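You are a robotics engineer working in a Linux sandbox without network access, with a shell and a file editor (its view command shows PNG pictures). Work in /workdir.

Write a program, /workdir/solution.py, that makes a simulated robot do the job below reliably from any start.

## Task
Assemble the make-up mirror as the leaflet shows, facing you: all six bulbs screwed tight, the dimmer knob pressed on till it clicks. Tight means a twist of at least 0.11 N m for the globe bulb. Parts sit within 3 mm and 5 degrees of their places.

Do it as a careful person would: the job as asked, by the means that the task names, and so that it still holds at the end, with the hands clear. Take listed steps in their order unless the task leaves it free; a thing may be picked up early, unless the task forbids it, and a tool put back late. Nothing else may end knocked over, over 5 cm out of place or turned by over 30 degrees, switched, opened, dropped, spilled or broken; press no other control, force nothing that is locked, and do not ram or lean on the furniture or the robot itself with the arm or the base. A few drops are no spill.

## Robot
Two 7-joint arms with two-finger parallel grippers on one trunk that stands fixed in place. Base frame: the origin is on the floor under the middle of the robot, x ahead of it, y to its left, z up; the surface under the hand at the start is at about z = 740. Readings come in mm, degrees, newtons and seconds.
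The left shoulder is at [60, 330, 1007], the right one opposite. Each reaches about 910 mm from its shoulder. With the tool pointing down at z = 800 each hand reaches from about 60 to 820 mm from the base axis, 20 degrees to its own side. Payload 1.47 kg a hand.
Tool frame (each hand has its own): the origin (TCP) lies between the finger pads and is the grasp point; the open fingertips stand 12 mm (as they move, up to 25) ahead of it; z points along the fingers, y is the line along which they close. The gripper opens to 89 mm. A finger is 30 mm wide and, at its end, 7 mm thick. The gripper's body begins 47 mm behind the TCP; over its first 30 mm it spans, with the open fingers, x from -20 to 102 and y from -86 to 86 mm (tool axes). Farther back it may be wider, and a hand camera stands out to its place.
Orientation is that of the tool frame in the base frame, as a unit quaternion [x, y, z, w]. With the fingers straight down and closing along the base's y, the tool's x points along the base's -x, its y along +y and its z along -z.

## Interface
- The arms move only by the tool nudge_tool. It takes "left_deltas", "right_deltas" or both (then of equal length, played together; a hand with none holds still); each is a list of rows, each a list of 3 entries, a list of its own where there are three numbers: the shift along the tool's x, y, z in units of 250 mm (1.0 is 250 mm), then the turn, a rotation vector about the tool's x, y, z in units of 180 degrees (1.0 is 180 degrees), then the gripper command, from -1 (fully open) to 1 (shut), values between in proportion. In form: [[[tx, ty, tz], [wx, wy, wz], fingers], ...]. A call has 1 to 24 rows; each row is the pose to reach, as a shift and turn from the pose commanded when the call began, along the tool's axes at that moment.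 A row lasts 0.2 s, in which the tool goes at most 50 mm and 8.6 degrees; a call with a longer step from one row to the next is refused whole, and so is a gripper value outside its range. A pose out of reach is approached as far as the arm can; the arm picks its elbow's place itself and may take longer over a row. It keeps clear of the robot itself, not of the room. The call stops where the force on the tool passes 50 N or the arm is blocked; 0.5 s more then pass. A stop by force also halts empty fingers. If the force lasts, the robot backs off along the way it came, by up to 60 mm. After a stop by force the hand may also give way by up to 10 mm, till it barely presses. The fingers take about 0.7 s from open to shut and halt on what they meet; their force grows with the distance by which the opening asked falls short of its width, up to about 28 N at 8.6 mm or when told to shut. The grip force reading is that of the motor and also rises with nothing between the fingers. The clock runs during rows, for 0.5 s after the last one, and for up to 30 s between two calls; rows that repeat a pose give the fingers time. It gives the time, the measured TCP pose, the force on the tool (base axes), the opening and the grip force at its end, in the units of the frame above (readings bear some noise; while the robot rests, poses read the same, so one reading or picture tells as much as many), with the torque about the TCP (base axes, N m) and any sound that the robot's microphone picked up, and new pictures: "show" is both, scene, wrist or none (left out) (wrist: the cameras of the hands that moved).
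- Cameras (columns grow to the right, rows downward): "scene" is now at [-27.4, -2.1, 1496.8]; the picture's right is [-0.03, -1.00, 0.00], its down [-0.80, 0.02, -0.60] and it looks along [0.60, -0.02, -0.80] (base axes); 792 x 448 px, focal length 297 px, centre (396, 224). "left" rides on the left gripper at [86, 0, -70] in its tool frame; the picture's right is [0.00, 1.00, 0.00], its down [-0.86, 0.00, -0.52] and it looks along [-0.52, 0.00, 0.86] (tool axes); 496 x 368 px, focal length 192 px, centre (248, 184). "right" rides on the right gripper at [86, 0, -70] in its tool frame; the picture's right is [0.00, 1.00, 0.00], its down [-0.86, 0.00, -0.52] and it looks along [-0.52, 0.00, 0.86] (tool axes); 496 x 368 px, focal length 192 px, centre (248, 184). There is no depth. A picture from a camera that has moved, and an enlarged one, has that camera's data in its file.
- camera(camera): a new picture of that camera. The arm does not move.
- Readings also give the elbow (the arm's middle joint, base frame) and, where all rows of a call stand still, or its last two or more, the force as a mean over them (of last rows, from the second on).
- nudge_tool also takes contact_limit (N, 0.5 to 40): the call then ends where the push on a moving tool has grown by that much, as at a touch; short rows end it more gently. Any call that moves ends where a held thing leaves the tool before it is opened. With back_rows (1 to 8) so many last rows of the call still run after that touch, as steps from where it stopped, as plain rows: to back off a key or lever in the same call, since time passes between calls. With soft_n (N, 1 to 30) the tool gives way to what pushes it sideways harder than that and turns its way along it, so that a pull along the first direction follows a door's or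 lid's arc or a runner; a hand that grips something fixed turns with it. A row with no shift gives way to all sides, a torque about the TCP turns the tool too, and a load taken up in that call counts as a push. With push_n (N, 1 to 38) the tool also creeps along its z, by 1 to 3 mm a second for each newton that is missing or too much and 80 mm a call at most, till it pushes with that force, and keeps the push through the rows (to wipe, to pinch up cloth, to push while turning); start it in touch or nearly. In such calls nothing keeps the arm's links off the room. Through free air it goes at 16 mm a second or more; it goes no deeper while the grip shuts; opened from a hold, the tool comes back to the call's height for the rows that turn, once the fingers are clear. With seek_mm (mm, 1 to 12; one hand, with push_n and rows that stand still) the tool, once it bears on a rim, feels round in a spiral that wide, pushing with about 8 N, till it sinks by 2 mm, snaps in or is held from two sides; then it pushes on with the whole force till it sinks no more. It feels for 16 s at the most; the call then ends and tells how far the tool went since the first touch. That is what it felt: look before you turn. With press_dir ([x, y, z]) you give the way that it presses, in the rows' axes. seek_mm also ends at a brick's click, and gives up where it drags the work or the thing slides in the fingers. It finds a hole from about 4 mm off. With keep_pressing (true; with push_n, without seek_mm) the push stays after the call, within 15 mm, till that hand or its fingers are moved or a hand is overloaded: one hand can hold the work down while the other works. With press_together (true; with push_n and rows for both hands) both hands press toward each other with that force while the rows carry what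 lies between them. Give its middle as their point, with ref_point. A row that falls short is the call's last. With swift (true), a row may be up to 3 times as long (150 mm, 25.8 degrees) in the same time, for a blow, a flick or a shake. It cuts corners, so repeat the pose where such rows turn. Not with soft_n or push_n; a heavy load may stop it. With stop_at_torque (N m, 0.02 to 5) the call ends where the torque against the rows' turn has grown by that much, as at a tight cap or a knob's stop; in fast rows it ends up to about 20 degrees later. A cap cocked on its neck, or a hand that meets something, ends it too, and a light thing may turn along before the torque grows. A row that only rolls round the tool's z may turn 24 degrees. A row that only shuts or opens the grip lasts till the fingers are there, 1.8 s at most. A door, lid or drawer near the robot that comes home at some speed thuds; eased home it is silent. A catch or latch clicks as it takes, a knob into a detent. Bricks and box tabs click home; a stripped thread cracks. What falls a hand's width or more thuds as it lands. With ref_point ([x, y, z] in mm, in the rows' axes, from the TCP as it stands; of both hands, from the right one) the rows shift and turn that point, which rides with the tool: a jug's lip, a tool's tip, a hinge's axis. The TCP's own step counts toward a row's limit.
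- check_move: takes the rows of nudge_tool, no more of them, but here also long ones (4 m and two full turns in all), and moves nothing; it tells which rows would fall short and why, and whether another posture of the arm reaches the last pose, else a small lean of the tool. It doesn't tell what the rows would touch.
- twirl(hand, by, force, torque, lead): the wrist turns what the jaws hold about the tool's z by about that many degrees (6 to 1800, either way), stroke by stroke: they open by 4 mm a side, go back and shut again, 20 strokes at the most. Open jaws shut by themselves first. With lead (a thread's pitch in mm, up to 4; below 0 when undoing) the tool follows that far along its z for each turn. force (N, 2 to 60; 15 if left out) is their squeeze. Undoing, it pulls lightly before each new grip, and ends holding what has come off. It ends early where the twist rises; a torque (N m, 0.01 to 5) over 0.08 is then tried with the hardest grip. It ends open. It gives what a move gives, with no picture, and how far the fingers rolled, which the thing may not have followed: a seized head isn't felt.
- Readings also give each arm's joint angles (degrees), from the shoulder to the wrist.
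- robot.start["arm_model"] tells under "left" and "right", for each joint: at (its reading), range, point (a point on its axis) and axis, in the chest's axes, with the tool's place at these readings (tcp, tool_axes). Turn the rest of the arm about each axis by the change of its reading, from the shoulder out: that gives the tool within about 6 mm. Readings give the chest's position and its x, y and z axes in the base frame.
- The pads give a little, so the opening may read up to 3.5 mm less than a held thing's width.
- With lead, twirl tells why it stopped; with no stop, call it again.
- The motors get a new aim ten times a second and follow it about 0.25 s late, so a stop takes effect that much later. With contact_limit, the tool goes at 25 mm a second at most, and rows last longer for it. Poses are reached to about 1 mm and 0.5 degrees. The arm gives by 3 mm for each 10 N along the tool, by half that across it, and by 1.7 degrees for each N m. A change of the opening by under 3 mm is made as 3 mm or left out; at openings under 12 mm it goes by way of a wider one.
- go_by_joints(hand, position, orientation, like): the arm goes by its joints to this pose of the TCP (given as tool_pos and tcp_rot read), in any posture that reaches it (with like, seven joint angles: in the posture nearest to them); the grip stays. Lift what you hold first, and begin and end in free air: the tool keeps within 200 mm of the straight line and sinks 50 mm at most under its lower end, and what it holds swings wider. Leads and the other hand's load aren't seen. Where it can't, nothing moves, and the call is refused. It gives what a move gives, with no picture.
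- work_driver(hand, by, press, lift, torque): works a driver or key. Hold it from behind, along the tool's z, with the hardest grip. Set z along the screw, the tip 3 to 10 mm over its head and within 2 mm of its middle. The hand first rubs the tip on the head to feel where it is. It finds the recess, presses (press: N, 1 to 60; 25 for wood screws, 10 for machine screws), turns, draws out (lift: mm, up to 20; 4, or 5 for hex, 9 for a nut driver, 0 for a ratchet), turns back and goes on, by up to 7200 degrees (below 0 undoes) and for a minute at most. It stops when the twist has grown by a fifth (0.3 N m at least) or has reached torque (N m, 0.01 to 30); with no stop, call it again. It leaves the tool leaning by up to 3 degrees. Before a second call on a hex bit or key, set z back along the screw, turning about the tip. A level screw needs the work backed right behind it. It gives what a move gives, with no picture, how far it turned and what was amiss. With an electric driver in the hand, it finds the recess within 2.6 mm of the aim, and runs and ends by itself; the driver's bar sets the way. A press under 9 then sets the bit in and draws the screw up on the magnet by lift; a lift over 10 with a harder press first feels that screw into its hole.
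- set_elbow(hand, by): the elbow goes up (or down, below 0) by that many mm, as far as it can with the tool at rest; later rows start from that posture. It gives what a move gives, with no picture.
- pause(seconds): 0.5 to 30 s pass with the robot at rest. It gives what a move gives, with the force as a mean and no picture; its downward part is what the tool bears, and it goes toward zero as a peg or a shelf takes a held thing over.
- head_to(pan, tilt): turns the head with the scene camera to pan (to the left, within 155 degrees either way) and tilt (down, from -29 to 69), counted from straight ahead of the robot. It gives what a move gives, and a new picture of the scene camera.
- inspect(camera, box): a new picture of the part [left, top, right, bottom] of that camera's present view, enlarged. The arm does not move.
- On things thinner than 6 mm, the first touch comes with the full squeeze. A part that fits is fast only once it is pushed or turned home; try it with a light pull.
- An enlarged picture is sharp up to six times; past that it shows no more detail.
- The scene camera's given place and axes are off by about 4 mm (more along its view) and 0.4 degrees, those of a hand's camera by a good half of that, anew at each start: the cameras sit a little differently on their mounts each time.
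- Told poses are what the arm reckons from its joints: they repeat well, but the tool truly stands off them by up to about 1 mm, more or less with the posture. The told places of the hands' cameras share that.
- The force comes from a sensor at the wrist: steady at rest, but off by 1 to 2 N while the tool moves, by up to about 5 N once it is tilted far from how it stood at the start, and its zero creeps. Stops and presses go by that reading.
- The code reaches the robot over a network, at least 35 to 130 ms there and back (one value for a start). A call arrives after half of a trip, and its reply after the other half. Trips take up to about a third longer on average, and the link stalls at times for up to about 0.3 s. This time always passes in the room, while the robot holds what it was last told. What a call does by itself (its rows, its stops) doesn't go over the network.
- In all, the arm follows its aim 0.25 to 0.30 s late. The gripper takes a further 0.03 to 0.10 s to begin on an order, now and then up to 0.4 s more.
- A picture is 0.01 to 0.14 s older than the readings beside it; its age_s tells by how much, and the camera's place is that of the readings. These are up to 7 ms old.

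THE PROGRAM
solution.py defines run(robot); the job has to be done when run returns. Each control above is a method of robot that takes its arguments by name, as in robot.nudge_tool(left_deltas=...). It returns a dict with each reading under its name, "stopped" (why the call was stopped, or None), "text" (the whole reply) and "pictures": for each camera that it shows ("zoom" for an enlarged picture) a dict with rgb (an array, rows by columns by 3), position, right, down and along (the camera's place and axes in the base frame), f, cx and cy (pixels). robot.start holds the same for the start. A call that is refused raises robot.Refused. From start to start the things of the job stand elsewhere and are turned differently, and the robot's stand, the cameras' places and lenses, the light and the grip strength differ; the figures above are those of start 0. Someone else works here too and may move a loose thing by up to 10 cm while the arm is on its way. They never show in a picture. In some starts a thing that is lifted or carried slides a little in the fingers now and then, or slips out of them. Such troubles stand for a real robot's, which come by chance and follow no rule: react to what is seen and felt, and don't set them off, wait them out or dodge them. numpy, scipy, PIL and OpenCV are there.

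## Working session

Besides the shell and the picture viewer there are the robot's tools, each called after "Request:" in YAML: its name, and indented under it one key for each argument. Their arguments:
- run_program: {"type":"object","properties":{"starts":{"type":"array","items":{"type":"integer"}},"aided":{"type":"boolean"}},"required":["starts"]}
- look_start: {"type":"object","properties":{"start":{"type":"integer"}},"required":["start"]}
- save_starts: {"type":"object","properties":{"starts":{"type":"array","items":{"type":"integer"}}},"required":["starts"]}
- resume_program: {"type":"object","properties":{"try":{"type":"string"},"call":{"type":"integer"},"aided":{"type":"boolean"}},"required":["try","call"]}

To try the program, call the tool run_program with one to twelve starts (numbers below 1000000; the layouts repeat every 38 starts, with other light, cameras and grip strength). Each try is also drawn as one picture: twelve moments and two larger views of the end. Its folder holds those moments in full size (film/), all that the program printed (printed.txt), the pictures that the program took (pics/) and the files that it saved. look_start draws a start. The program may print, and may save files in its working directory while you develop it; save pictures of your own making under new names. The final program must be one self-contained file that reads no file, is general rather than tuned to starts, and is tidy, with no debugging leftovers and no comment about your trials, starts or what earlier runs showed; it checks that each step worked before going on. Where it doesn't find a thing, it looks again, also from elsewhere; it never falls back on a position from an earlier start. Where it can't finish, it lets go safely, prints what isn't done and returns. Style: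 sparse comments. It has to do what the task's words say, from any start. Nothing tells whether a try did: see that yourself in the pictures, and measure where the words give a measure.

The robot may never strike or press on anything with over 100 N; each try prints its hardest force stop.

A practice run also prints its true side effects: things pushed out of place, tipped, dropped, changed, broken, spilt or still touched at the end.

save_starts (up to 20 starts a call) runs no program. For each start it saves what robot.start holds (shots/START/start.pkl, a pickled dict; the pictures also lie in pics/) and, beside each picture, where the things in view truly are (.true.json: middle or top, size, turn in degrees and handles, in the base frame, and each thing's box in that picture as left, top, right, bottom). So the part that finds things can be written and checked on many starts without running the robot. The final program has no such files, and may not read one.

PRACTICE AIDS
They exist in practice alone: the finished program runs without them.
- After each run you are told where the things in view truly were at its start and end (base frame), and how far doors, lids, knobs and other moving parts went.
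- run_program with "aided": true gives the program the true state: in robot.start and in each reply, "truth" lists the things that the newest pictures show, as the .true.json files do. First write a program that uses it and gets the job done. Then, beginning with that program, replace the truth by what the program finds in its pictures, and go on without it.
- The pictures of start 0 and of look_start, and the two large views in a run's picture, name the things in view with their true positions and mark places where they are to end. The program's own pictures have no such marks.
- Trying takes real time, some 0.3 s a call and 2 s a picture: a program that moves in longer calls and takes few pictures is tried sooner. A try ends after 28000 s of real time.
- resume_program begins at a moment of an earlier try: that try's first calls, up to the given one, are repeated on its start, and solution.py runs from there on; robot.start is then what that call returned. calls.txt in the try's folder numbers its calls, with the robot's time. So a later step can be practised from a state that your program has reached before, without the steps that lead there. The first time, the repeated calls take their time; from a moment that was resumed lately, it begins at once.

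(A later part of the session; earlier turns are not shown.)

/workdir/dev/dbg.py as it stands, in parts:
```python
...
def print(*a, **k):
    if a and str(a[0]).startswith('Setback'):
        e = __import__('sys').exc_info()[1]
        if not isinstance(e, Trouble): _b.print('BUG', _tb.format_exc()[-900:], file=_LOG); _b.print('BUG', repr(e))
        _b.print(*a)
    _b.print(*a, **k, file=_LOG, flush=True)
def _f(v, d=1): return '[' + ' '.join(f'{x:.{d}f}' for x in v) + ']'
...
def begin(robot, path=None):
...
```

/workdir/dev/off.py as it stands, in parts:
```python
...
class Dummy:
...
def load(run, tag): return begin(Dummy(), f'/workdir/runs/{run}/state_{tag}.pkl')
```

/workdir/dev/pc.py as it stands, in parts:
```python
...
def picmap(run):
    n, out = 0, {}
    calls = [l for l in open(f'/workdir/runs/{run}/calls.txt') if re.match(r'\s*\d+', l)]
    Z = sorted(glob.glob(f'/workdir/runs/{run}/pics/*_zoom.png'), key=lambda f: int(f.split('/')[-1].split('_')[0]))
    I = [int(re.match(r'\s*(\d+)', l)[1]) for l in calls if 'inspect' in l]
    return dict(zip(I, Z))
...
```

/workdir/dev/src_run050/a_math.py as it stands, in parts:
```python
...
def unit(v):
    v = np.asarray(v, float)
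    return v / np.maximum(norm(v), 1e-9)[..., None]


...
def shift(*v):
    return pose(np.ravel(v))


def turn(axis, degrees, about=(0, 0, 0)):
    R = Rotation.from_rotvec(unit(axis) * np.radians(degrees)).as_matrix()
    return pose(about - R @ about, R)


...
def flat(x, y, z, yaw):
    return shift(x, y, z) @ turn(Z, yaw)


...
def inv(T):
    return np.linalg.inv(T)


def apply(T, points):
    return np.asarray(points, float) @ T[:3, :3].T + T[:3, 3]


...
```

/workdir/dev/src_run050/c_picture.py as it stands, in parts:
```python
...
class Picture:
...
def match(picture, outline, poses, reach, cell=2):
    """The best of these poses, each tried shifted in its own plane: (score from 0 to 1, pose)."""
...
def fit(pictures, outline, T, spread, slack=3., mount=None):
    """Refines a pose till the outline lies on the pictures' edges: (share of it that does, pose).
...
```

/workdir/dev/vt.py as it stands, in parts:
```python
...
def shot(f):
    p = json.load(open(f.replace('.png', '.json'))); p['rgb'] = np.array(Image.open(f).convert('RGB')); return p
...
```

```bash
cd /workdir && cat src/c_picture.py | sed -n 1,300p; grep -n "def foot_outline" -A22 src/d_parts.py; grep -n "def fit_foot" -A6 src/e_find.py; cat dev/pc.py; cat dev/ad.py | head -40
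```

```text
# ---------------------------------------------------------------- pictures

# Weights on a picture's layers (light, red over blue, magenta over green) that tell a thing from its ground.
ANY, GOLD, PINK, WOOD = (0, 0, 0), (0, .6, -.5), (0, 0, 1), (0, 1, 0)
PALE, DARK, SHADE = (1, -.5, 0), (-.5, -1, 0), (-1, 0, 0)
LAYERS = np.float32([[1 / 3, 1, 1], [1 / 3, 0, -2], [1 / 3, -1, 1]])


def camera_pose(shot):
    return pose(shot['position'], np.array([shot['right'], shot['down'], shot['along']]).T)


class Picture:
    def __init__(self, shot, camera):
        self.camera, self.told = camera, camera_pose(shot)
        self.f, self.middle = shot['f'], np.array([shot['cx'], shot['cy']]) - .5
        self.colours = cv2.GaussianBlur(shot['rgb'].astype('f4'), (0, 0), .8) + 12
        self.layers = np.log(self.colours) @ LAYERS

    @property
    def pose(self):
        return self.told @ motion(self.camera.mount)

    def project(self, points, view=None):
        v = apply(inv(self.pose) if view is None else view, points)
        return self.middle + self.f * v[..., :2] / np.maximum(v[..., 2:], 1)

    def shows(self, pixels):
        return ((pixels > 3) & (pixels < np.array(self.layers.shape[1::-1]) - 4)).all(-1)

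    def at(self, pixels, plain=False):
        grid = np.ascontiguousarray(pixels, 'f4').reshape(len(pixels), -1, 2)
        source = self.colours if plain else self.layers
        values = cv2.remap(source, grid, None, cv2.INTER_LINEAR, borderMode=cv2.BORDER_REPLICATE)
        return values.reshape(*pixels.shape[:-1], 3)

    def edges_near(self, pixels, normals, kinds, window):
        """How far along each normal the best edge of its kind lies, and its strength."""
        s = np.arange(-window - 1.5, window + 1.6, .5)
        across, along = pixels[:, None] + normals[:, None] * s[:, None], normals[:, None, ::-1] * [1, -1]
        strips = sum(self.at(across + d * along, True) for d in (-1.5, 0, 1.5))
        strips = strips / strips.mean(1, keepdims=True) @ LAYERS
        strength, s = contrast(strips[:, :-4] - strips[:, 4:], kinds), s[2:-2]
        i = (np.tanh(strength / .6) * np.exp(-.5 * (s / window) ** 2))[:, 1:-1].argmax(1) + 1
        n = np.arange(len(i))
        for _ in range(2):
            i = np.clip(i + np.sign(strength[n, i + 1] - strength[n, i - 1]).astype(int) *
                        (strength[n, i] < np.maximum(strength[n, i - 1], strength[n, i + 1])), 1, len(s) - 2)
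        a, b, c = strength[n, i - 1], strength[n, i], strength[n, i + 1]
        return s[i] + .25 * np.clip((a - c) / np.minimum(a - 2 * b + c, -1e-6), -2, 2), b

    def scale(self, point):
        """Pixels to the mm at this point."""
        return self.f / max(apply(inv(self.pose), point)[2], 20)

    def on_plane(self, pixel, point, normal=Z):
        T = self.pose
        ray = T[:3, :3] @ np.r_[(pixel - self.middle) / self.f, 1]
        return T[:3, 3] + ray * ((point - T[:3, 3]) @ normal) / (ray @ normal)

    def from_above(self, centre, reach, cell):
        """The points of a level grid, what the picture shows there, and which of them it shows."""
        s = np.arange(-reach, reach + 1, cell)
        points = np.asarray(centre) + np.dstack([*np.meshgrid(s, s, indexing='ij'), np.zeros((len(s), len(s)))])
        pixels = self.project(points)
        return points, self.at(pixels), self.shows(pixels)

    def trace(self, edges, T):
        """Where a thing's edges fall: those in view, their pixels and their outward normals."""
        view = inv(self.pose) @ T
        u, along, out = (self.project(edges[:, :3] + .1 * d, view) for d in (0, edges[:, 3:6], edges[:, 6:9]))
        normals = unit((along - u)[:, ::-1] * [1, -1])
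        normals *= np.sign(((out - u) * normals).sum(1))[:, None]
        ok = self.shows(u)
        return edges[ok], u[ok], normals[ok]

    def eye(self, T):
        return apply(inv(T), self.pose[:3, 3])


class Camera:
    """A camera, with the correction found for how it sits on its mount."""

    def __init__(self, job, name, carrier):
        self.job, self.name, self.carrier = job, name, carrier
        self.lens = job.state['pictures'][name]
        self.size = np.array(self.lens['rgb'].shape[1::-1])
        self.offset = inv(carrier()) @ camera_pose(self.lens)
        self.mount = np.zeros(6)

    def pixels(self, points):
        v = apply(inv(self.carrier() @ self.offset), points)
        return [self.lens['cx'], self.lens['cy']] + self.lens['f'] * v[..., :2] / np.maximum(v[..., 2:], 20)

    def zoom(self, middle, half):
        middle = np.clip(middle, half, self.size - half)
        box = [int(round(b)) for b in np.r_[middle - half, middle + half]]
        return self.job.call('inspect', camera=self.name, box=box)['pictures']['zoom']

    def look(self, points, margin):
        """A picture enlarged to show these points and so many mm round them."""
        u = self.pixels(np.reshape(points, (-1, 1, 3)) + margin * np.vstack([np.eye(3), -np.eye(3)])).reshape(-1, 2)
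        u = np.clip(u, 0, self.size)
        part = np.clip((np.ptp(u, axis=0) / self.size).max(), 1 / 6, 1)
        return Picture(self.zoom((u.min(0) + u.max(0)) / 2, self.size * part / 2), self)

    def overview(self, points):
        """One sharp picture of these points, put together from four enlarged ones."""
        u = np.clip(self.pixels(points), 0, self.size)
        low, span = u.min(0), np.ptp(u, axis=0)
        half = self.size * min((span / self.size).max() / 4 + .005, .5)
        shots = [self.zoom(low + span * corner, half) for corner in ([.25, .25], [.75, .25], [.25, .75], [.75, .75])]
        f = shots[0]['f']
        k = f / self.lens['f']
        middle = ([self.lens['cx'], self.lens['cy']] - low) * k
        canvas = np.zeros((*(span[::-1] * k).astype(int), 3), np.uint8)
        for shot in shots:
            s = f / shot['f']
            place = np.c_[s * np.eye(2), middle - .5 - s * (np.array([shot['cx'], shot['cy']]) - .5)]
            cv2.warpAffine(np.ascontiguousarray(shot['rgb'], np.uint8), place, canvas.shape[1::-1], canvas,
                           borderMode=cv2.BORDER_TRANSPARENT)
        return Picture({**shots[0], 'rgb': canvas, 'cx': middle[0], 'cy': middle[1]}, self)


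# Edges are rows of: point, direction along the edge, direction out of the thing, layer weights.

def edge_rows(points, along, out, kind):
    points = np.asarray(points, float)
    return np.hstack([points, *(np.broadcast_to(v, points.shape) for v in (along, out, kind))])


def spokes(n):
    a = np.arange(n) * 2 * np.pi / n
    return np.c_[np.cos(a), np.sin(a), np.zeros(n)]


def line(a, b, out, kind, n=6):
    a, b = np.array(a, float), np.array(b, float)
    return edge_rows(a + (b - a) * np.linspace(.1, .9, n)[:, None], unit(b - a), out, kind)


def ring(centre, radius, kind, n=24, sense=1):
    out = spokes(n)
    return edge_rows(centre + radius * out, np.cross(Z, out), sense * out, kind)


def oblong(centre, half, kind, n=6):
    return np.vstack([line(centre + (out + side) * (*half, 0), centre + (out - side) * (*half, 0), out, kind, n)
                      for out, side in ((X, Y), (-X, Y), (Y, X), (-Y, X))])


def drum(eye, centre, radius, height, kind, n=24):
    """The outline of an upright cylinder whose top has this centre."""
    top, foot = ring(centre, radius, kind, n), ring(centre - height * Z, radius, kind, n)
    facing = ((eye - top[:, :3]) * top[:, 6:9]).sum(1) > 0
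    rows = [top[~facing], foot[facing]]
    off = (eye - centre) * [1, 1, 0]
    if norm(off) > 3 * radius and norm(off) * height > .3 * radius * abs(eye[2] - centre[2]):
        cos = radius / norm(off)
        for s in (1, -1):
            out = unit(off) * cos + s * np.cross(Z, unit(off)) * np.sqrt(1 - cos ** 2)
            rows.append(line(centre + radius * out, centre + radius * out - height * Z, out, kind, 3))
    return np.vstack(rows)


def block(eye, centre, half, kind, n=6, rounding=0):
    """The outline of a box."""
    centre, half, rows = np.array(centre, float), np.array(half, float), []
    for a, b, c in ((X, Y, Z), (Y, Z, X), (Z, X, Y)):
        for u, v in ((a, b), (a, -b), (-a, b), (-a, -b)):
            middle = centre + (u + v) * (half - rounding)
            if ((eye - middle) @ u > 0) != ((eye - middle) @ v > 0):
                out = unit(np.cross(c, eye - middle))
                out *= np.sign(out @ (u + v))
                middle += rounding * out
                count = max(2, int(n * (c @ half) / half.max()))
                rows.append(line(middle - c * half, middle + c * half, out, kind, count))
    return np.vstack(rows)


def hoop(eye, centre, radius, thickness, kind, n=24):
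    """Both outlines of a ring of round section."""
    rows = []
    for sense in (1, -1):
        e = ring(centre, radius, kind, n)
        out = unit(np.cross(e[:, 3:6], eye - e[:, :3]))
        out *= sense * np.sign((out * e[:, 6:9]).sum(1))[:, None]
        rows.append(edge_rows(e[:, :3] + thickness * out, e[:, 3:6], out, kind))
    return np.vstack(rows)


def lathed(eye, kind, profile, n=36):
    """The outline of a convex round thing, given by its corners (radius, z) from the top down."""
    out, corners = spokes(n), np.array([(0, profile[0][1]), *profile, (0, profile[-1][1])], float)
    points, along = corners[:, None, :1] * out + corners[:, None, 1:] * Z, np.cross(Z, out)
    normals = unit(np.cross(np.diff(points, axis=0), along))
    facing = ((eye - points[1:]) * normals).sum(-1) > 0
    rims = [edge_rows(points[i], along, normals[i - 1] + normals[i], kind)[facing[i - 1] != facing[i]]
            for i in range(1, len(normals))]
    sides = [line(points[i, k], points[i + 1, k], normals[i, k], kind, int(1 + norm(corners[i] - corners[i + 1]) / 3))
             for i, k in np.argwhere(facing != np.roll(facing, 1, 1))]
    return np.vstack(rims + sides)


def ball(eye, radius, kind, n=32):
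    view = pointing((0, 0, 0), eye, np.cross(eye, (.3, .5, .1)))
    sink = radius ** 2 / norm(eye)
    out = apply(view, spokes(n))
    return edge_rows(sink * unit(eye) + np.sqrt(radius ** 2 - sink ** 2) * out, np.cross(unit(eye), out), out, kind)


def contrast(difference, kinds):
    """How much a step in the layers, from outside to inside, looks like each edge."""
    kinds = kinds.reshape(len(kinds), *[1] * (difference.ndim - 2), 3).astype('f4')
    return np.where(kinds.any(-1), (difference * kinds).sum(-1), norm(difference * np.float32([1, .7, .5])))


def match(picture, outline, poses, reach, cell=2):
    """The best of these poses, each tried shifted in its own plane: (score from 0 to 1, pose)."""
    score, found, moved = -1, poses[0], None
    k = picture.scale(poses[0][:3, 3])
    s = np.arange(-(reach // cell), reach // cell + 1) * cell * k
    shifts = np.dstack(np.meshgrid(s, s)).reshape(-1, 2).astype('f4')
    for T in poses:
        every = outline(picture.eye(T))
        edges, u, normals = picture.trace(every, T)
        if len(edges) < max(6, .4 * len(every)):
            continue
        step = max(1.5, .8 * cell * k) * normals
        inner, outer = (picture.at(p.astype('f4')[:, None] + shifts) for p in (u - step, u + step))
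        scores = np.tanh(contrast(inner - outer, edges[:, 9:]) / .3).sum(0) / max(len(edges), .75 * len(every))
        if scores.max() > score:
            score, found, moved = scores.max(), T, shifts[scores.argmax()]
    if moved is None:
        return score, found
    point = picture.on_plane(picture.project(found[:3, 3]) + moved, found[:3, 3], found[:3, 2])
    return score, pose(point, found[:3, :3])


def evidence(picture, outline, T, blur=1):
    """How much more the picture speaks for a thing's edges than against them."""
    edges, u, normals = picture.trace(outline(picture.eye(T)), T)
    if not len(edges):
        return 0
    step = normals * max(1.5, blur * picture.scale(T[:3, 3]))
    return (np.tanh(contrast(picture.at(u - step) - picture.at(u + step), edges[:, 9:]) / .25) - .4).sum()


def darkness(picture, T, points, across):
    """How much darker a thin line through a thing's points is than both its sides."""
    strips = apply(T, points[:, None] + np.linspace(-1, 1, 9)[:, None] * across)
    light = picture.at(picture.project(strips))[..., 0].mean(0)
    return min(light[0], light[-1]) - light.min()


def fit(pictures, outline, T, spread, slack=3., mount=None):
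    """Refines a pose till the outline lies on the pictures' edges: (share of it that does, pose).

    spread holds the pose's doubt along and about its own axes; mount, if given, that of the camera's mount."""
    camera, share = pictures[0].camera, 0
    doubt = np.r_[spread, np.zeros(6) if mount is None else mount]
    free, values, first = np.flatnonzero(doubt), np.zeros(12), camera.mount
    for narrowing in (1, .8, .6, .4, .25, .15, 0, 0):
        now, hits = T @ motion(values[:6]), []
        rows = [np.c_[np.diag(1 / doubt[free]), -values[free] / doubt[free]]]
        for picture in pictures:
            edges, u, normals = picture.trace(outline(picture.eye(now)), now)
            if len(edges) < 6:
                continue
            k = picture.scale(now[:3, 3])
            close = max(1.2, .35 * k)
            window = max(2 * close, slack * narrowing * k)
            miss, strength = picture.edges_near(u, normals, edges[:, 9:], window)
            weight = np.clip(strength / .15 - .3, 0, 1) / (1 + (2.5 * miss / window) ** 2) / close
            hits.append((np.abs(miss) < close) & (strength > .06))
            slopes = []
            for step in np.eye(12)[free] * .05:
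                lens = picture.told @ motion(picture.camera.mount + step[6:] * (picture.camera is camera))
                view = inv(lens) @ T @ motion(values[:6] + step[:6])
                slopes.append(((picture.project(edges[:, :3], view) - u) * normals).sum(1) / .05)
            rows.append(np.column_stack(slopes + [miss]) * weight[:, None])
        if not hits:
            break
        rows = np.vstack(rows)
        values[free] += np.linalg.lstsq(rows[:, :-1], rows[:, -1], rcond=None)[0]
        camera.mount, share = first + values[6:], np.concatenate(hits).mean()
    return share, T @ motion(values[:6])


def blobs(picture, kind, radius, centre, reach, count):
    """Places on a level plane where the picture stands out from its surroundings."""
    cell = max(2, radius / 10)
    points, layers, seen = picture.from_above(centre, reach + 2 * radius, cell)
    value = layers @ np.float32(kind)
    value = cv2.GaussianBlur(value, (0, 0), .55 * radius / cell) - cv2.GaussianBlur(value, (0, 0), 1.3 * radius / cell)
    size = int(radius / cell) | 1
    peaks = (value >= cv2.dilate(value, np.ones((size, size)))) & seen & (norm(points - centre) < reach) & (value > .02)
    return points[peaks][np.argsort(-value[peaks])][:count]
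60:def foot_outline(eye):
61-    dots = [ring(SHAFT + 18.5 * heading(210 - 40 * k), .5 + .18 * k, SHADE, 4) for k in range(3, 7)]
62-    return np.vstack([oblong(SLOT, (32.8, 16.9), GOLD, 6), oblong(SLOT, (23.6, 9.7), SHADE, 5),
63-                      hoop(eye, RING + 2.8 * Z, 22.5, 2.3, GOLD, 16),
64-                      block(eye, (0, 0, 10), (100, 57.5, 10), PALE, 12, 3)] + dots * int(norm(eye) < 400))
65-
66-
67-def knob_outline(eye):
68-    rim = ring(-2.2 * Z, 13, np.add(GOLD, (.6, 0, 0)), 32)
69-    return np.vstack([rim] + [ring(np.zeros(3), 11.6, ANY, 16)] * int(norm(eye) < 400))
70-
71-
72-def chamfer_outline(eye):
73-    """The knob seen from close by, over any ground."""
74-    rim = ring(-2.2 * Z, 13, ANY, 24)
75-    return np.vstack([rim[(rim[:, 6:9] + .6 * Z) @ unit(eye) > .2], ring(np.zeros(3), 11.6, ANY, 32)])
76-
77-
78-def dish_outline(eye):
79-    return np.vstack([drum(eye, np.zeros(3), 28, 16, PINK, 32), ring(np.zeros(3), 24.2, ANY, 16)])
80-
81-
82-# The knob and the dish: outline when upright, colour, radius and height; then colour and corners of the profile.
252:def fit_foot(picture, T):
253-    return settle(picture, foot_outline, T)
254-
255-
256-def fit_tumbled(picture, name, T):
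257-    return fit([picture], lambda eye: lathed(eye, *PROFILES[name]), T, (1.5, 1.5, 1.5, 3, 3, 0), 3)
258-
"""call number -> picture file of a whole try"""
import glob, re
def picmap(run):
    n, out = 0, {}
    calls = [l for l in open(f'/workdir/runs/{run}/calls.txt') if re.match(r'\s*\d+', l)]
    Z = sorted(glob.glob(f'/workdir/runs/{run}/pics/*_zoom.png'), key=lambda f: int(f.split('/')[-1].split('_')[0]))
    I = [int(re.match(r'\s*(\d+)', l)[1]) for l in calls if 'inspect' in l]
    return dict(zip(I, Z))
if __name__ == '__main__':
    import sys
    from PIL import Image
    m = picmap(sys.argv[1]); ims = [Image.open(m[int(c)]).resize((496, 368)) for c in sys.argv[2:]]; w = min(3, len(ims))
    S = Image.new('RGB', (496 * w, 368 * ((len(ims) + w - 1) // w)))
    for i, im in enumerate(ims): S.paste(im, (i % w * 496, i // w * 368))
    S.save('/workdir/v/a.png')
"""data set of knob/dish close-ups: (run, call, name, picture, true pose)"""
exec(open('/workdir/dev/off.py').read())
import builtins, sys
exec(open('/workdir/dev/pc.py').read().split("if __name__")[0])
print = builtins.print
def tumbled(pattern='047_*', which=3):
    out = []
    for f in sorted(glob.glob(f'/workdir/runs/{pattern}/data.pkl')):
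        run = f.split('/')[-2]; pm = picmap(run); j = load(run, 'ready')
        for d in pickle.load(open(f, 'rb')):
            P = Picture(s := shot(pm[d[which]]), getattr(j, d[6]).camera); P.rgb = s['rgb']
            out.append((run, d[which], d[0], P, d[4]))
    run = '046_start424'; pm = picmap(run); j = load(run, 'c115')
    for c in (121, 136, 147, 162, 176):
        P = Picture(s := shot(pm[c - 3 + which]), j.right.camera); P.rgb = s['rgb']; up = np.array([.99, -.1, 0])
        out.append((run, c, 'knob', P, pointing(np.array([501, 13, 773]) + 9 * up, up, Z)))
    return out
def upright(pattern='04[136]_*', which=3):
    out = []
    for f in sorted(glob.glob(f'/workdir/runs/{pattern}/log.txt')):
        run = f.split('/')[-2]; L = open(f).read().split('\n'); j = None
        for i, l in enumerate(L):
            m = re.match(r'>> install_(knob|dish)', l)
            if not m or run == '046_start424' and i > 140: continue
            k = next(k for k in range(i, len(L)) if L[k].startswith('>> look_round')); side = L[k].split()[2]
            n = next((n for n in range(k, min(len(L), k + 40)) if L[n].startswith('>> take')), None)
            e = n and next((e for q in L[k:n] if (e := re.match(rf'\s+{m[1]} at \[(.*?)\] err \[(.*?)\].*#(\d+)', q))), None)
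            if not e: continue
            if j is None: j = begin(Dummy(), sorted(glob.glob(f'/workdir/runs/{run}/state_c*.pkl'))[0]); pm = picmap(run)
            last = max(int(q[1:].split()[0]) for q in L[:n] if q.startswith('#')); c = last + 1
            while c + 1 in pm: c += 1
            c = c if which == 3 else last + 1
            P = Picture(s := shot(pm[c]), getattr(j, side).camera); P.rgb = s['rgb']
            out.append((run, c, m[1], P, shift(np.array(e[1].split(), float) - np.array(e[2].split(), float) + ROUND[m[1]][3] / 2 * Z)))
    return out
```

```bash
cd /workdir && f(){ cut -c1-200 runs/$1/log.txt | sed 's/like=\[[^]]*\]//; s/ q=\[[^]]*\]//' ; }; f 055_start592 | sed -n 1,14p | grep -v go_b; f 055_start592 | sed -n 36,58p | grep -v go_b; echo == 583; f 055_start583 | grep -n "Setback\|frame at\|foot at\|mount\|>> turn_foot\|>> install\|>> search" | head -50; for r in runs/055_*; do python3 - $r <<'EOF'
import pickle,glob,sys,numpy as np
f=sorted(glob.glob(sys.argv[1]+'/state_c*.pkl'))[0]; print(sys.argv[1], np.round(pickle.load(open(f,'rb'))['smount'],2))
EOF
done; grep -n "def frame_outline" -A22 src/d_parts.py; cat dev/off.py
```

```text
#1 t=1.2 head L pan=0 tilt=52 p=[430.2 170.5 998.1] F=[0.1 0.1 0.0] T=[-0.02 0.02 0.00] op=88.8 
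>> survey
>> calibrate right
#41 t=53.5 nudg6 R  p=[494.9 -30.9 1020.8] F=[0.1 -0.2 0.4] T=[0.03 0.00 0.00] op=88.8 
#43 t=55.4 nudg6 R  p=[494.9 -30.7 1020.6] F=[-0.1 0.0 0.1] T=[-0.01 -0.01 0.00] op=88.8 
   mount [-1.44 -0.9   2.92 -0.28 -0.02  0.01]
    frame at [495.6 0.1 789.4] err [0.6 61.1 0.4] yaw -179.8/0.0 tilt 0.0/0 (#44)
>> survey
    frame at [496.3 -62.0 779.0] err [1.3 -1.0 -10.0] yaw 0.2/0.0 tilt 0.4/0 (#59)
    foot at [729.6 -103.4 767.0] err [-10.4 0.6 -0.0] yaw -12.0/-13.0 tilt 0.0/0 (#59)
    knob at [542.9 -367.4 757.0] err [-5.1 3.6 0.0] yaw 0.0/-3.0 tilt 0.0/0 (#59)
    dish at [649.8 243.5 753.0] err [-4.2 -2.5 -8.0] yaw 0.0/-154.0 tilt 0.0/0 (#59)
    bulb 11 at [578.0 -271.7 757.3] err [-16.0 4.3 -6.7] yaw -26.6/6.0 tilt 0.0/69 (#59)
    bulb 12 at [601.9 140.4 749.3] err [7.9 -2.6 -14.7] yaw -26.6/143.0 tilt 0.0/69 (#59)
    bulb 13 at [716.2 -422.3 749.3] err [1.2 -2.3 -10.7] yaw -26.6/-122.0 tilt 0.0/91 (#59)
    bulb 14 at [521.3 -272.6 757.3] err [-8.7 -9.6 -6.7] yaw -26.6/0.0 tilt 0.0/67 (#59)
== 583
15:    frame at [418.8 -53.1 788.9] err [-18.2 2.9 -0.1] yaw -1.3/-1.0 tilt 0.0/0 (#18)
16:    foot at [673.6 -96.7 766.9] err [-23.4 3.3 -0.1] yaw -8.5/-8.0 tilt 0.0/0 (#18)
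32:   mount [ 0.2  -1.94  3.16 -0.1   0.08  0.05]
33:    frame at [435.8 -56.1 789.2] err [-1.2 -0.1 0.2] yaw -1.4/-1.0 tilt 0.0/0 (#27)
45:   mount [ 1.07 -1.21 -2.53 -0.14 -0.04 -0.04]
46:    frame at [436.3 -54.7 788.7] err [-0.7 1.3 -0.3] yaw -1.2/-1.0 tilt 0.0/0 (#40)
52:    frame at [435.5 -54.9 777.3] err [-1.5 1.1 -11.7] yaw -1.3/-1.0 tilt 0.6/0 (#52)
53:    foot at [684.3 -97.9 767.0] err [-12.7 2.1 -0.0] yaw -9.2/-8.0 tilt 0.0/0 (#52)
63:>> turn_foot
72:Setback: the foot is not where it was.
80:    frame at [435.5 -54.9 777.4] err [-1.5 1.1 -11.6] yaw -1.2/-1.0 tilt 0.6/0 (#69)
81:    foot at [682.3 -97.6 767.0] err [-14.7 2.4 -0.0] yaw -7.9/-8.0 tilt 0.0/0 (#69)
91:>> turn_foot
99:Setback: the foot is not where it was.
107:    frame at [435.5 -54.8 777.3] err [-1.5 1.2 -11.7] yaw -1.2/-1.0 tilt 0.6/0 (#85)
108:    foot at [682.3 -97.6 767.0] err [-14.7 2.4 -0.0] yaw -8.0/-8.0 tilt 0.0/0 (#85)
118:>> turn_foot
126:Setback: the foot is not where it was.
134:    frame at [435.7 -54.8 777.1] err [-1.3 1.2 -11.9] yaw -1.2/-1.0 tilt 0.6/0 (#101)
135:    foot at [684.2 -97.9 767.0] err [-12.8 2.1 -0.0] yaw -9.1/-8.0 tilt 0.0/0 (#101)
145:>> turn_foot
155:Setback: the foot is not where it was.
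165:    frame at [435.6 -54.9 777.3] err [-1.4 1.1 -11.7] yaw -1.3/-1.0 tilt 0.6/0 (#121)
166:    foot at [684.2 -97.9 767.0] err [-12.8 2.1 -0.0] yaw -9.2/-8.0 tilt 0.0/0 (#121)
176:>> turn_foot
194:    foot at [641.3 -49.5 766.9] err [-0.7 -0.5 -0.1] yaw -65.3/-65.0 tilt 0.0/0 (#137)
209:    foot at [606.4 -40.8 766.9] err [-0.6 -0.8 -0.1] yaw -90.3/-90.0 tilt 0.0/0 (#150)
211:>> install_knob
253:>> install_dish
290:>> install_frame
463:Setback: the frame is not where it was.
469:    frame at [435.5 -54.8 777.5] err [-1.5 1.2 -11.5] yaw -1.3/-1.0 tilt 0.6/0 (#348)
470:    foot at [593.1 -39.0 767.0] err [-13.9 1.0 -0.0] yaw -90.5/-90.0 tilt 0.0/0 (#348)
479:>> turn_foot
487:Setback: the foot is not where it was.
494:    frame at [435.5 -54.9 777.4] err [-1.5 1.1 -11.6] yaw -1.3/-1.0 tilt 0.6/0 (#363)
495:    foot at [593.0 -39.0 767.0] err [-14.0 1.0 -0.0] yaw -90.5/-90.0 tilt 0.0/0 (#363)
504:>> turn_foot
511:Setback: the foot is not where it was.
518:    frame at [435.5 -54.9 777.4] err [-1.5 1.1 -11.6] yaw -1.3/-1.0 tilt 0.6/0 (#377)
519:    foot at [593.0 -39.1 767.0] err [-14.0 0.9 -0.0] yaw -90.5/-90.0 tilt 0.0/0 (#377)
528:>> turn_foot
535:Setback: the foot is not where it was.
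542:    frame at [435.4 -54.8 777.5] err [-1.6 1.2 -11.5] yaw -1.3/-1.0 tilt 0.6/0 (#392)
549:>> search foot
551:    frame at [435.5 -54.9 777.4] err [-1.5 1.1 -11.6] yaw -1.3/-1.0 tilt 0.6/0 (#400)
615:    frame at [435.5 -54.9 777.4] err [-1.5 1.1 -11.6] yaw -1.3/-1.0 tilt 0.6/0 (#461)
621:    frame at [435.5 -54.9 777.4] err [-1.5 1.1 -11.6] yaw -1.3/-1.0 tilt 0.6/0 (#466)
623:Setback: no foot is to be seen.
631:    frame at [435.5 -54.9 777.4] err [-1.5 1.1 -11.6] yaw -1.3/-1.0 tilt 0.6/0 (#477)
runs/055_start570 [-3.66  1.95 -2.53  0.11  0.17  0.42]
runs/055_start571 [ 1.58 -0.39 -7.93  0.25  0.18 -0.39]
runs/055_start583 [ 0.21 -1.66 15.62  0.38  0.09 -0.06]
runs/055_start585 [ 3.45 -0.51 -6.08  0.1   0.03  0.03]
runs/055_start586 [ 1.9   2.83 -7.    0.03  0.2  -0.02]
runs/055_start588 [-0.08  3.32 -4.82 -0.04  0.18 -0.15]
runs/055_start589 [-0.26  2.8  -1.89  0.29  0.08  0.  ]
runs/055_start591 [-0.63  0.59 -4.18 -0.08  0.21 -0.03]
runs/055_start592 [ 1.63 -1.94  5.09  0.28  0.19 -0.02]
runs/055_start594 [-0.06 -1.61  1.25  0.13  0.2  -0.19]
runs/055_start595 [ 2.9   0.88 -6.51  0.03 -0.14 -0.53]
runs/055_start596 [ 1.49  0.02 -4.37 -0.1   0.11  0.43]
56:def frame_outline(eye):
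57-    return np.vstack([socket_outline(eye - s) + np.r_[s, np.zeros(9)] for s in SOCKETS])
58-
59-
60-def foot_outline(eye):
61-    dots = [ring(SHAFT + 18.5 * heading(210 - 40 * k), .5 + .18 * k, SHADE, 4) for k in range(3, 7)]
62-    return np.vstack([oblong(SLOT, (32.8, 16.9), GOLD, 6), oblong(SLOT, (23.6, 9.7), SHADE, 5),
63-                      hoop(eye, RING + 2.8 * Z, 22.5, 2.3, GOLD, 16),
64-                      block(eye, (0, 0, 10), (100, 57.5, 10), PALE, 12, 3)] + dots * int(norm(eye) < 400))
65-
66-
67-def knob_outline(eye):
68-    rim = ring(-2.2 * Z, 13, np.add(GOLD, (.6, 0, 0)), 32)
69-    return np.vstack([rim] + [ring(np.zeros(3), 11.6, ANY, 16)] * int(norm(eye) < 400))
70-
71-
72-def chamfer_outline(eye):
73-    """The knob seen from close by, over any ground."""
74-    rim = ring(-2.2 * Z, 13, ANY, 24)
75-    return np.vstack([rim[(rim[:, 6:9] + .6 * Z) @ unit(eye) > .2], ring(np.zeros(3), 11.6, ANY, 32)])
76-
77-
78-def dish_outline(eye):
"""offline: load a saved job state"""
exec(open('/workdir/dev/vt.py').read())
exec(open('/workdir/dev/dbg.py').read())
class Dummy:
    class Refused(Exception): pass
    start = {}
def load(run, tag): return begin(Dummy(), f'/workdir/runs/{run}/state_{tag}.pkl')
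```

```bash
cd /workdir && grep -n "def pointer_yaw" -A22 src/e_find.py; python3 dev/pc.py 055_start596 71 73 78 83 89 93
```

```text
241:def pointer_yaw(picture, T):
242-    """The knob's pose, turned so that its y runs along the dark pointer."""
243-    along, across = np.linspace(4.5, 10, 12), np.linspace(-2.2, 2.2, 23)
244-    T = min((T @ turn(Z, yaw) for yaw in range(0, 360, 3)),
245-            key=lambda K: picture.at(picture.project(apply(K, np.outer(along, Y))))[..., 0].sum())
246-    light = picture.at(picture.project(apply(T, along[:, None, None] * Y + across[:, None] * X)), True).sum(-1)
247-    dark = np.maximum(0, (light[:, [0, -1]].min(1) + light.min(1))[:, None] / 2 - light) + 1e-6
248-    slope = np.polyfit(along, dark @ across / dark.sum(1), 1)[0]
249-    return T @ turn(Z, -np.degrees(np.clip(slope, -.15, .15)))
250-
251-
252-def fit_foot(picture, T):
253-    return settle(picture, foot_outline, T)
254-
255-
256-def fit_tumbled(picture, name, T):
257-    return fit([picture], lambda eye: lathed(eye, *PROFILES[name]), T, (1.5, 1.5, 1.5, 3, 3, 0), 3)
258-
259-
260-def fit_dish(picture, T):
261-    return fit([picture], dish_outline, T, (3, 3, 1.5, 3, 3, 0), 4)
262-
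263-
```

View /workdir/v/a.png

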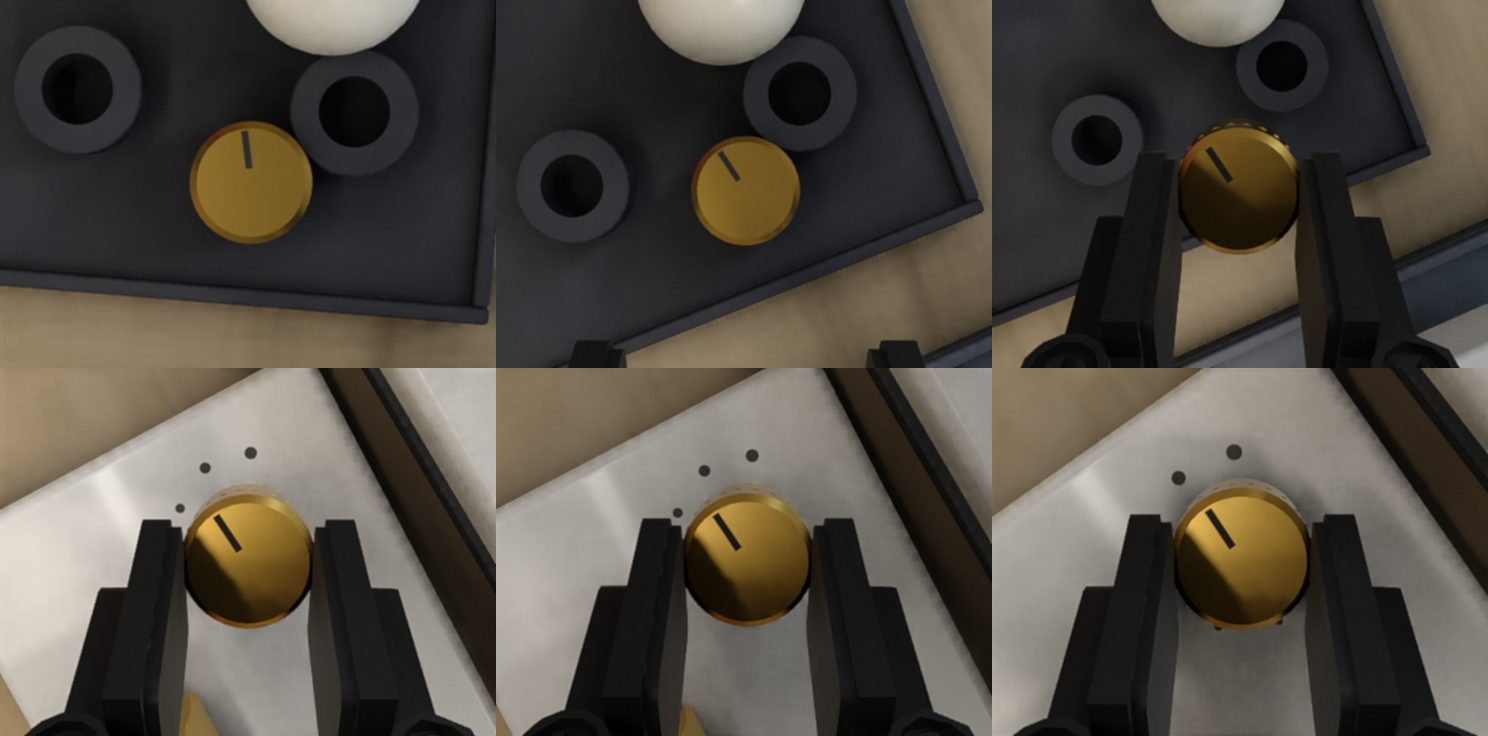

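```bash
cd /workdir
cat > dev/t49.py <<'EOF'
exec(open('/workdir/dev/ad.py').read())
def cal_cases(pattern):
    for f in sorted(glob.glob(f'/workdir/runs/{pattern}/log.txt')):
        run = f.split('/')[-2]; L = open(f).read().split('\n')
        S = sorted(glob.glob(f'/workdir/runs/{run}/state_c*.pkl'), key=lambda s: int(s.split('_c')[-1][:-4]))
        cal = [i for i, l in enumerate(L) if l.startswith('>> calibrate right')]
        if not S or not cal: continue
        i = next(k for k in range(cal[-1], len(L)) if L[k].startswith('>> survey'))
        m = [m for q in L[cal[-1]:i] if (m := re.match(r'\s+frame at \[(.*?)\] err .*yaw (\S+)/', q))]
        if not m: continue
        m = m[-1]; c = max(int(q[1:].split()[0]) for q in L[:i] if q.startswith('#')) + 1
        j = begin(Dummy(), S[0]); pm = picmap(run)
        if c not in pm: continue
        F = flat(0, 0, 0, float(m[2])); F = shift(np.array(m[1].split(), float) - apply(F, (0, -31, 8))) @ F
        P = Picture(s := shot(pm[c]), j.scene); P.rgb = s['rgb']
        yield run, j, P, F
if __name__ == '__main__':
  for run, j, P, F in cal_cases('0[45][13569]_*'):
    old = j.scene.mount.copy(); j.scene.mount = np.zeros(6)
    s0 = fit([P], frame_outline, F, (.3, .3, .3, .05, .05, .1), 12, mount=(4, 4, 8, .4, .4, .4))[0]; m0 = j.scene.mount
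    j.scene.mount = np.zeros(6)
    sc, G = match(P, frame_outline, [F @ turn(Z, a) for a in (-1, 0, 1)], 40)
    a, b = (apply(inv(P.pose), T[:3, 3]) for T in (G, F))
    j.scene.mount = np.r_[0, 0, 0, np.degrees(np.cross(unit(a), unit(b)))]; pre = j.scene.mount
    s1 = fit([P], frame_outline, F, (.3, .3, .3, .05, .05, .1), 4, mount=(4, 4, 12, .4, .4, .4))[0]
    print(run, f'old {s0:.2f}', _f(m0, 2), f'| match {sc:.2f}', _f((G - F)[:2, 3]), f'new {s1:.2f}', _f(j.scene.mount, 2))
EOF
python3 dev/t49.py 2>&1 | cut -c1-190
```

```text
043_start380 old 0.90 [-3.14 2.80 -5.22 0.15 -0.22 0.14] | match 0.82 [-0.0 -8.0] new 0.89 [-1.67 2.38 -5.01 0.13 -0.32 0.16]
043_start382 old 0.95 [-2.41 1.57 -3.43 0.07 -0.39 0.05] | match 0.92 [2.3 -7.9] new 0.95 [-1.11 1.26 -3.30 0.05 -0.48 0.08]
043_start384 old 0.98 [-0.66 -0.06 2.15 -0.09 0.03 0.10] | match 0.89 [2.5 0.1] new 0.98 [-0.63 -0.34 2.12 -0.11 0.03 0.10]
043_start385 old 0.92 [-3.43 0.66 -8.22 0.00 -0.25 0.05] | match 0.90 [2.3 -7.9] new 0.94 [-2.06 0.24 -8.22 -0.03 -0.34 0.07]
043_start388 old 0.93 [0.01 0.74 -5.64 -0.15 -0.23 -0.10] | match 0.91 [4.5 -3.6] new 0.94 [0.63 0.16 -5.53 -0.19 -0.27 -0.09]
043_start389 old 0.95 [1.47 -2.66 4.27 0.50 0.33 0.47] | match 0.88 [-11.9 6.7] new 0.94 [0.76 -0.88 4.81 0.62 0.38 0.45]
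043_start392 old 0.97 [-1.00 -0.47 -1.93 0.01 0.29 -0.06] | match 0.88 [-0.0 4.0] new 0.97 [-1.49 -0.57 -1.93 0.01 0.32 -0.07]
043_start393 old 0.92 [1.05 -1.01 -10.69 0.26 0.03 -0.22] | match 0.86 [-4.7 2.1] new 0.93 [0.68 -0.49 -10.61 0.30 0.06 -0.22]
043_start394 old 0.93 [-1.86 0.64 -4.32 0.25 0.08 0.20] | match 0.90 [-2.4 0.1] new 0.91 [-1.32 1.03 -4.50 0.27 0.04 0.20]
043_start395 old 0.95 [-1.70 -0.21 -0.60 0.31 -0.29 0.15] | match 0.94 [-4.7 -6.2] new 0.94 [-0.90 0.32 -0.45 0.34 -0.35 0.16]
043_start397 old 0.95 [0.08 0.80 0.69 0.29 0.05 0.10] | match 0.93 [-4.4 0.1] new 0.93 [0.01 1.57 0.80 0.34 0.06 0.09]
043_start398 old 0.95 [0.72 1.25 -0.47 0.26 0.23 -0.11] | match 0.94 [-2.3 3.9] new 0.95 [-0.05 1.40 -0.51 0.28 0.28 -0.13]
046_start393 old 0.93 [1.12 -1.01 -10.95 0.27 0.04 -0.21] | match 0.85 [-4.7 2.1] new 0.93 [0.79 -0.46 -10.93 0.30 0.06 -0.22]
046_start398 old 0.95 [0.69 1.18 -0.20 0.27 0.22 -0.12] | match 0.93 [-2.4 3.9] new 0.92 [-0.03 1.31 -0.24 0.28 0.27 -0.13]
046_start419 old 0.91 [-2.98 1.61 -2.75 -0.14 -0.19 -0.30] | match 0.92 [4.7 -6.3] new 0.90 [-1.69 0.98 -3.04 -0.17 -0.28 -0.28]
046_start421 old 0.90 [-0.88 -0.74 -0.89 0.59 -0.21 -0.17] | match 0.95 [-11.3 -3.3] new 0.90 [-0.29 1.31 -0.68 0.73 -0.25 -0.17]
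046_start424 old 0.95 [0.71 1.53 2.51 0.00 0.06 -0.04] | match 0.95 [2.2 2.2] new 0.92 [0.15 1.08 2.52 -0.03 0.10 -0.05]
046_start425 old 0.95 [-1.33 -0.56 3.81 0.16 0.11 0.02] | match 0.91 [-4.7 -0.2] new 0.93 [-1.20 0.08 4.02 0.21 0.10 0.03]
046_start428 old 0.95 [-1.30 -0.80 -4.49 0.33 -0.17 0.46] | match 0.83 [-4.3 -6.2] new 0.95 [-0.19 -0.14 -4.45 0.38 -0.25 0.49]
046_start429 old 0.86 [-0.61 -2.01 -6.02 0.45 -0.42 -0.39] | match 0.84 [-12.7 -5.1] new 0.89 [0.01 -1.07 -5.87 0.51 -0.46 -0.39]
046_start434 old 0.95 [0.66 1.94 -4.84 0.03 -0.03 -0.10] | match 0.92 [2.3 -0.1] new 0.95 [0.65 1.60 -4.87 0.01 -0.03 -0.10]
046_start437 old 0.94 [-0.33 2.70 0.31 0.07 0.07 0.17] | match 0.95 [2.3 0.1] new 0.93 [-0.40 2.13 0.38 0.03 0.08 0.16]
046_start438 old 0.89 [1.07 -0.57 -4.46 0.33 0.18 0.18] | match 0.94 [-4.7 4.2] new 0.88 [0.42 0.28 -4.26 0.39 0.23 0.17]
046_start439 old 0.96 [-1.79 -0.84 -1.73 0.16 -0.04 0.43] | match 0.86 [-2.4 -1.8] new 0.97 [-1.45 -0.59 -1.69 0.17 -0.07 0.43]
049_start494 old 0.96 [3.13 2.47 1.89 0.16 0.40 -0.14] | match 0.94 [-0.0 10.0] new 0.94 [1.55 2.36 1.76 0.15 0.51 -0.16]
049_start495 old 0.92 [0.72 0.13 -3.05 0.20 0.27 0.03] | match 0.93 [-2.3 4.1] new 0.93 [0.10 0.38 -2.97 0.22 0.31 0.02]
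049_start497 old 0.95 [-1.46 2.78 4.83 -0.11 -0.18 0.19] | match 0.93 [4.6 -4.3] new 0.93 [-0.92 1.99 4.78 -0.17 -0.22 0.20]
049_start499 old 0.93 [0.47 0.10 -0.01 0.09 0.18 -0.10] | match 0.91 [0.0 4.0] new 0.93 [-0.37 0.05 -0.02 0.08 0.23 -0.12]
049_start500 old 0.94 [-0.94 -2.30 0.13 0.44 -0.18 -0.29] | match 0.94 [-8.8 -2.9] new 0.94 [-0.59 -0.98 0.21 0.53 -0.21 -0.27]
049_start502 old 0.92 [2.14 -1.04 -0.61 0.31 -0.06 -0.14] | match 0.92 [-6.7 1.5] new 0.92 [1.68 0.02 -0.64 0.39 -0.03 -0.14]
049_start505 old 0.89 [1.92 -2.08 7.98 0.05 0.37 0.25] | match 0.85 [-2.6 8.2] new 0.88 [1.06 -1.80 8.30 0.07 0.43 0.25]
049_start508 old 0.95 [1.36 -1.97 -2.68 0.06 -0.14 0.11] | match 0.92 [-2.4 0.1] new 0.95 [1.32 -1.64 -2.61 0.09 -0.14 0.11]
055_start570 old 0.96 [-3.70 1.98 -2.58 0.10 0.18 0.47] | match 0.93 [-0.0 -2.0] new 0.95 [-3.23 1.93 -2.53 0.10 0.15 0.47]
055_start571 old 0.95 [1.64 -0.64 -7.88 0.23 0.17 -0.41] | match 0.90 [-4.6 6.3] new 0.93 [0.60 -0.19 -7.73 0.25 0.24 -0.43]
055_start583 old 0.30 [0.12 -1.70 15.59 0.38 0.10 -0.04] | match 0.88 [-18.7 2.3] new 0.95 [-0.59 2.00 6.62 1.14 0.12 -0.19]
055_start585 old 0.93 [3.28 -0.58 -6.08 0.10 0.05 0.06] | match 0.92 [-2.4 3.9] new 0.93 [2.61 -0.39 -6.13 0.11 0.09 0.05]
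055_start586 old 0.93 [1.92 2.68 -6.92 0.03 0.20 0.02] | match 0.90 [4.7 5.8] new 0.91 [0.87 1.65 -6.90 -0.04 0.27 0.01]
055_start588 old 0.92 [0.05 3.27 -4.76 -0.04 0.17 -0.18] | match 0.91 [4.7 2.2] new 0.92 [-0.34 1.53 -4.94 -0.16 0.19 -0.19]
055_start589 old 0.92 [-0.33 2.85 -1.92 0.29 0.09 0.05] | match 0.91 [-0.0 0.0] new 0.92 [-0.43 2.39 -1.92 0.26 0.10 0.05]
055_start591 old 0.95 [-1.11 0.58 -4.12 -0.08 0.24 -0.02] | match 0.88 [2.5 3.9] new 0.96 [-1.60 0.14 -4.17 -0.11 0.27 -0.02]
055_start592 old 0.36 [1.73 -2.01 5.11 0.28 0.17 -0.05] | match 0.86 [-14.7 4.3] new 0.93 [2.44 -1.47 -3.08 0.72 0.13 0.05]
055_start594 old 0.97 [-0.23 -1.87 1.35 0.12 0.22 -0.16] | match 0.93 [-4.8 4.1] new 0.96 [-0.72 -1.30 1.51 0.16 0.25 -0.17]
055_start595 old 0.96 [2.86 0.57 -6.47 0.02 -0.14 -0.55] | match 0.82 [2.5 0.1] new 0.95 [2.76 0.21 -6.64 -0.01 -0.13 -0.55]
055_start596 old 0.94 [1.46 -0.04 -4.34 -0.10 0.11 0.42] | match 0.87 [2.4 3.9] new 0.93 [0.56 -0.26 -4.32 -0.12 0.17 0.41]
```

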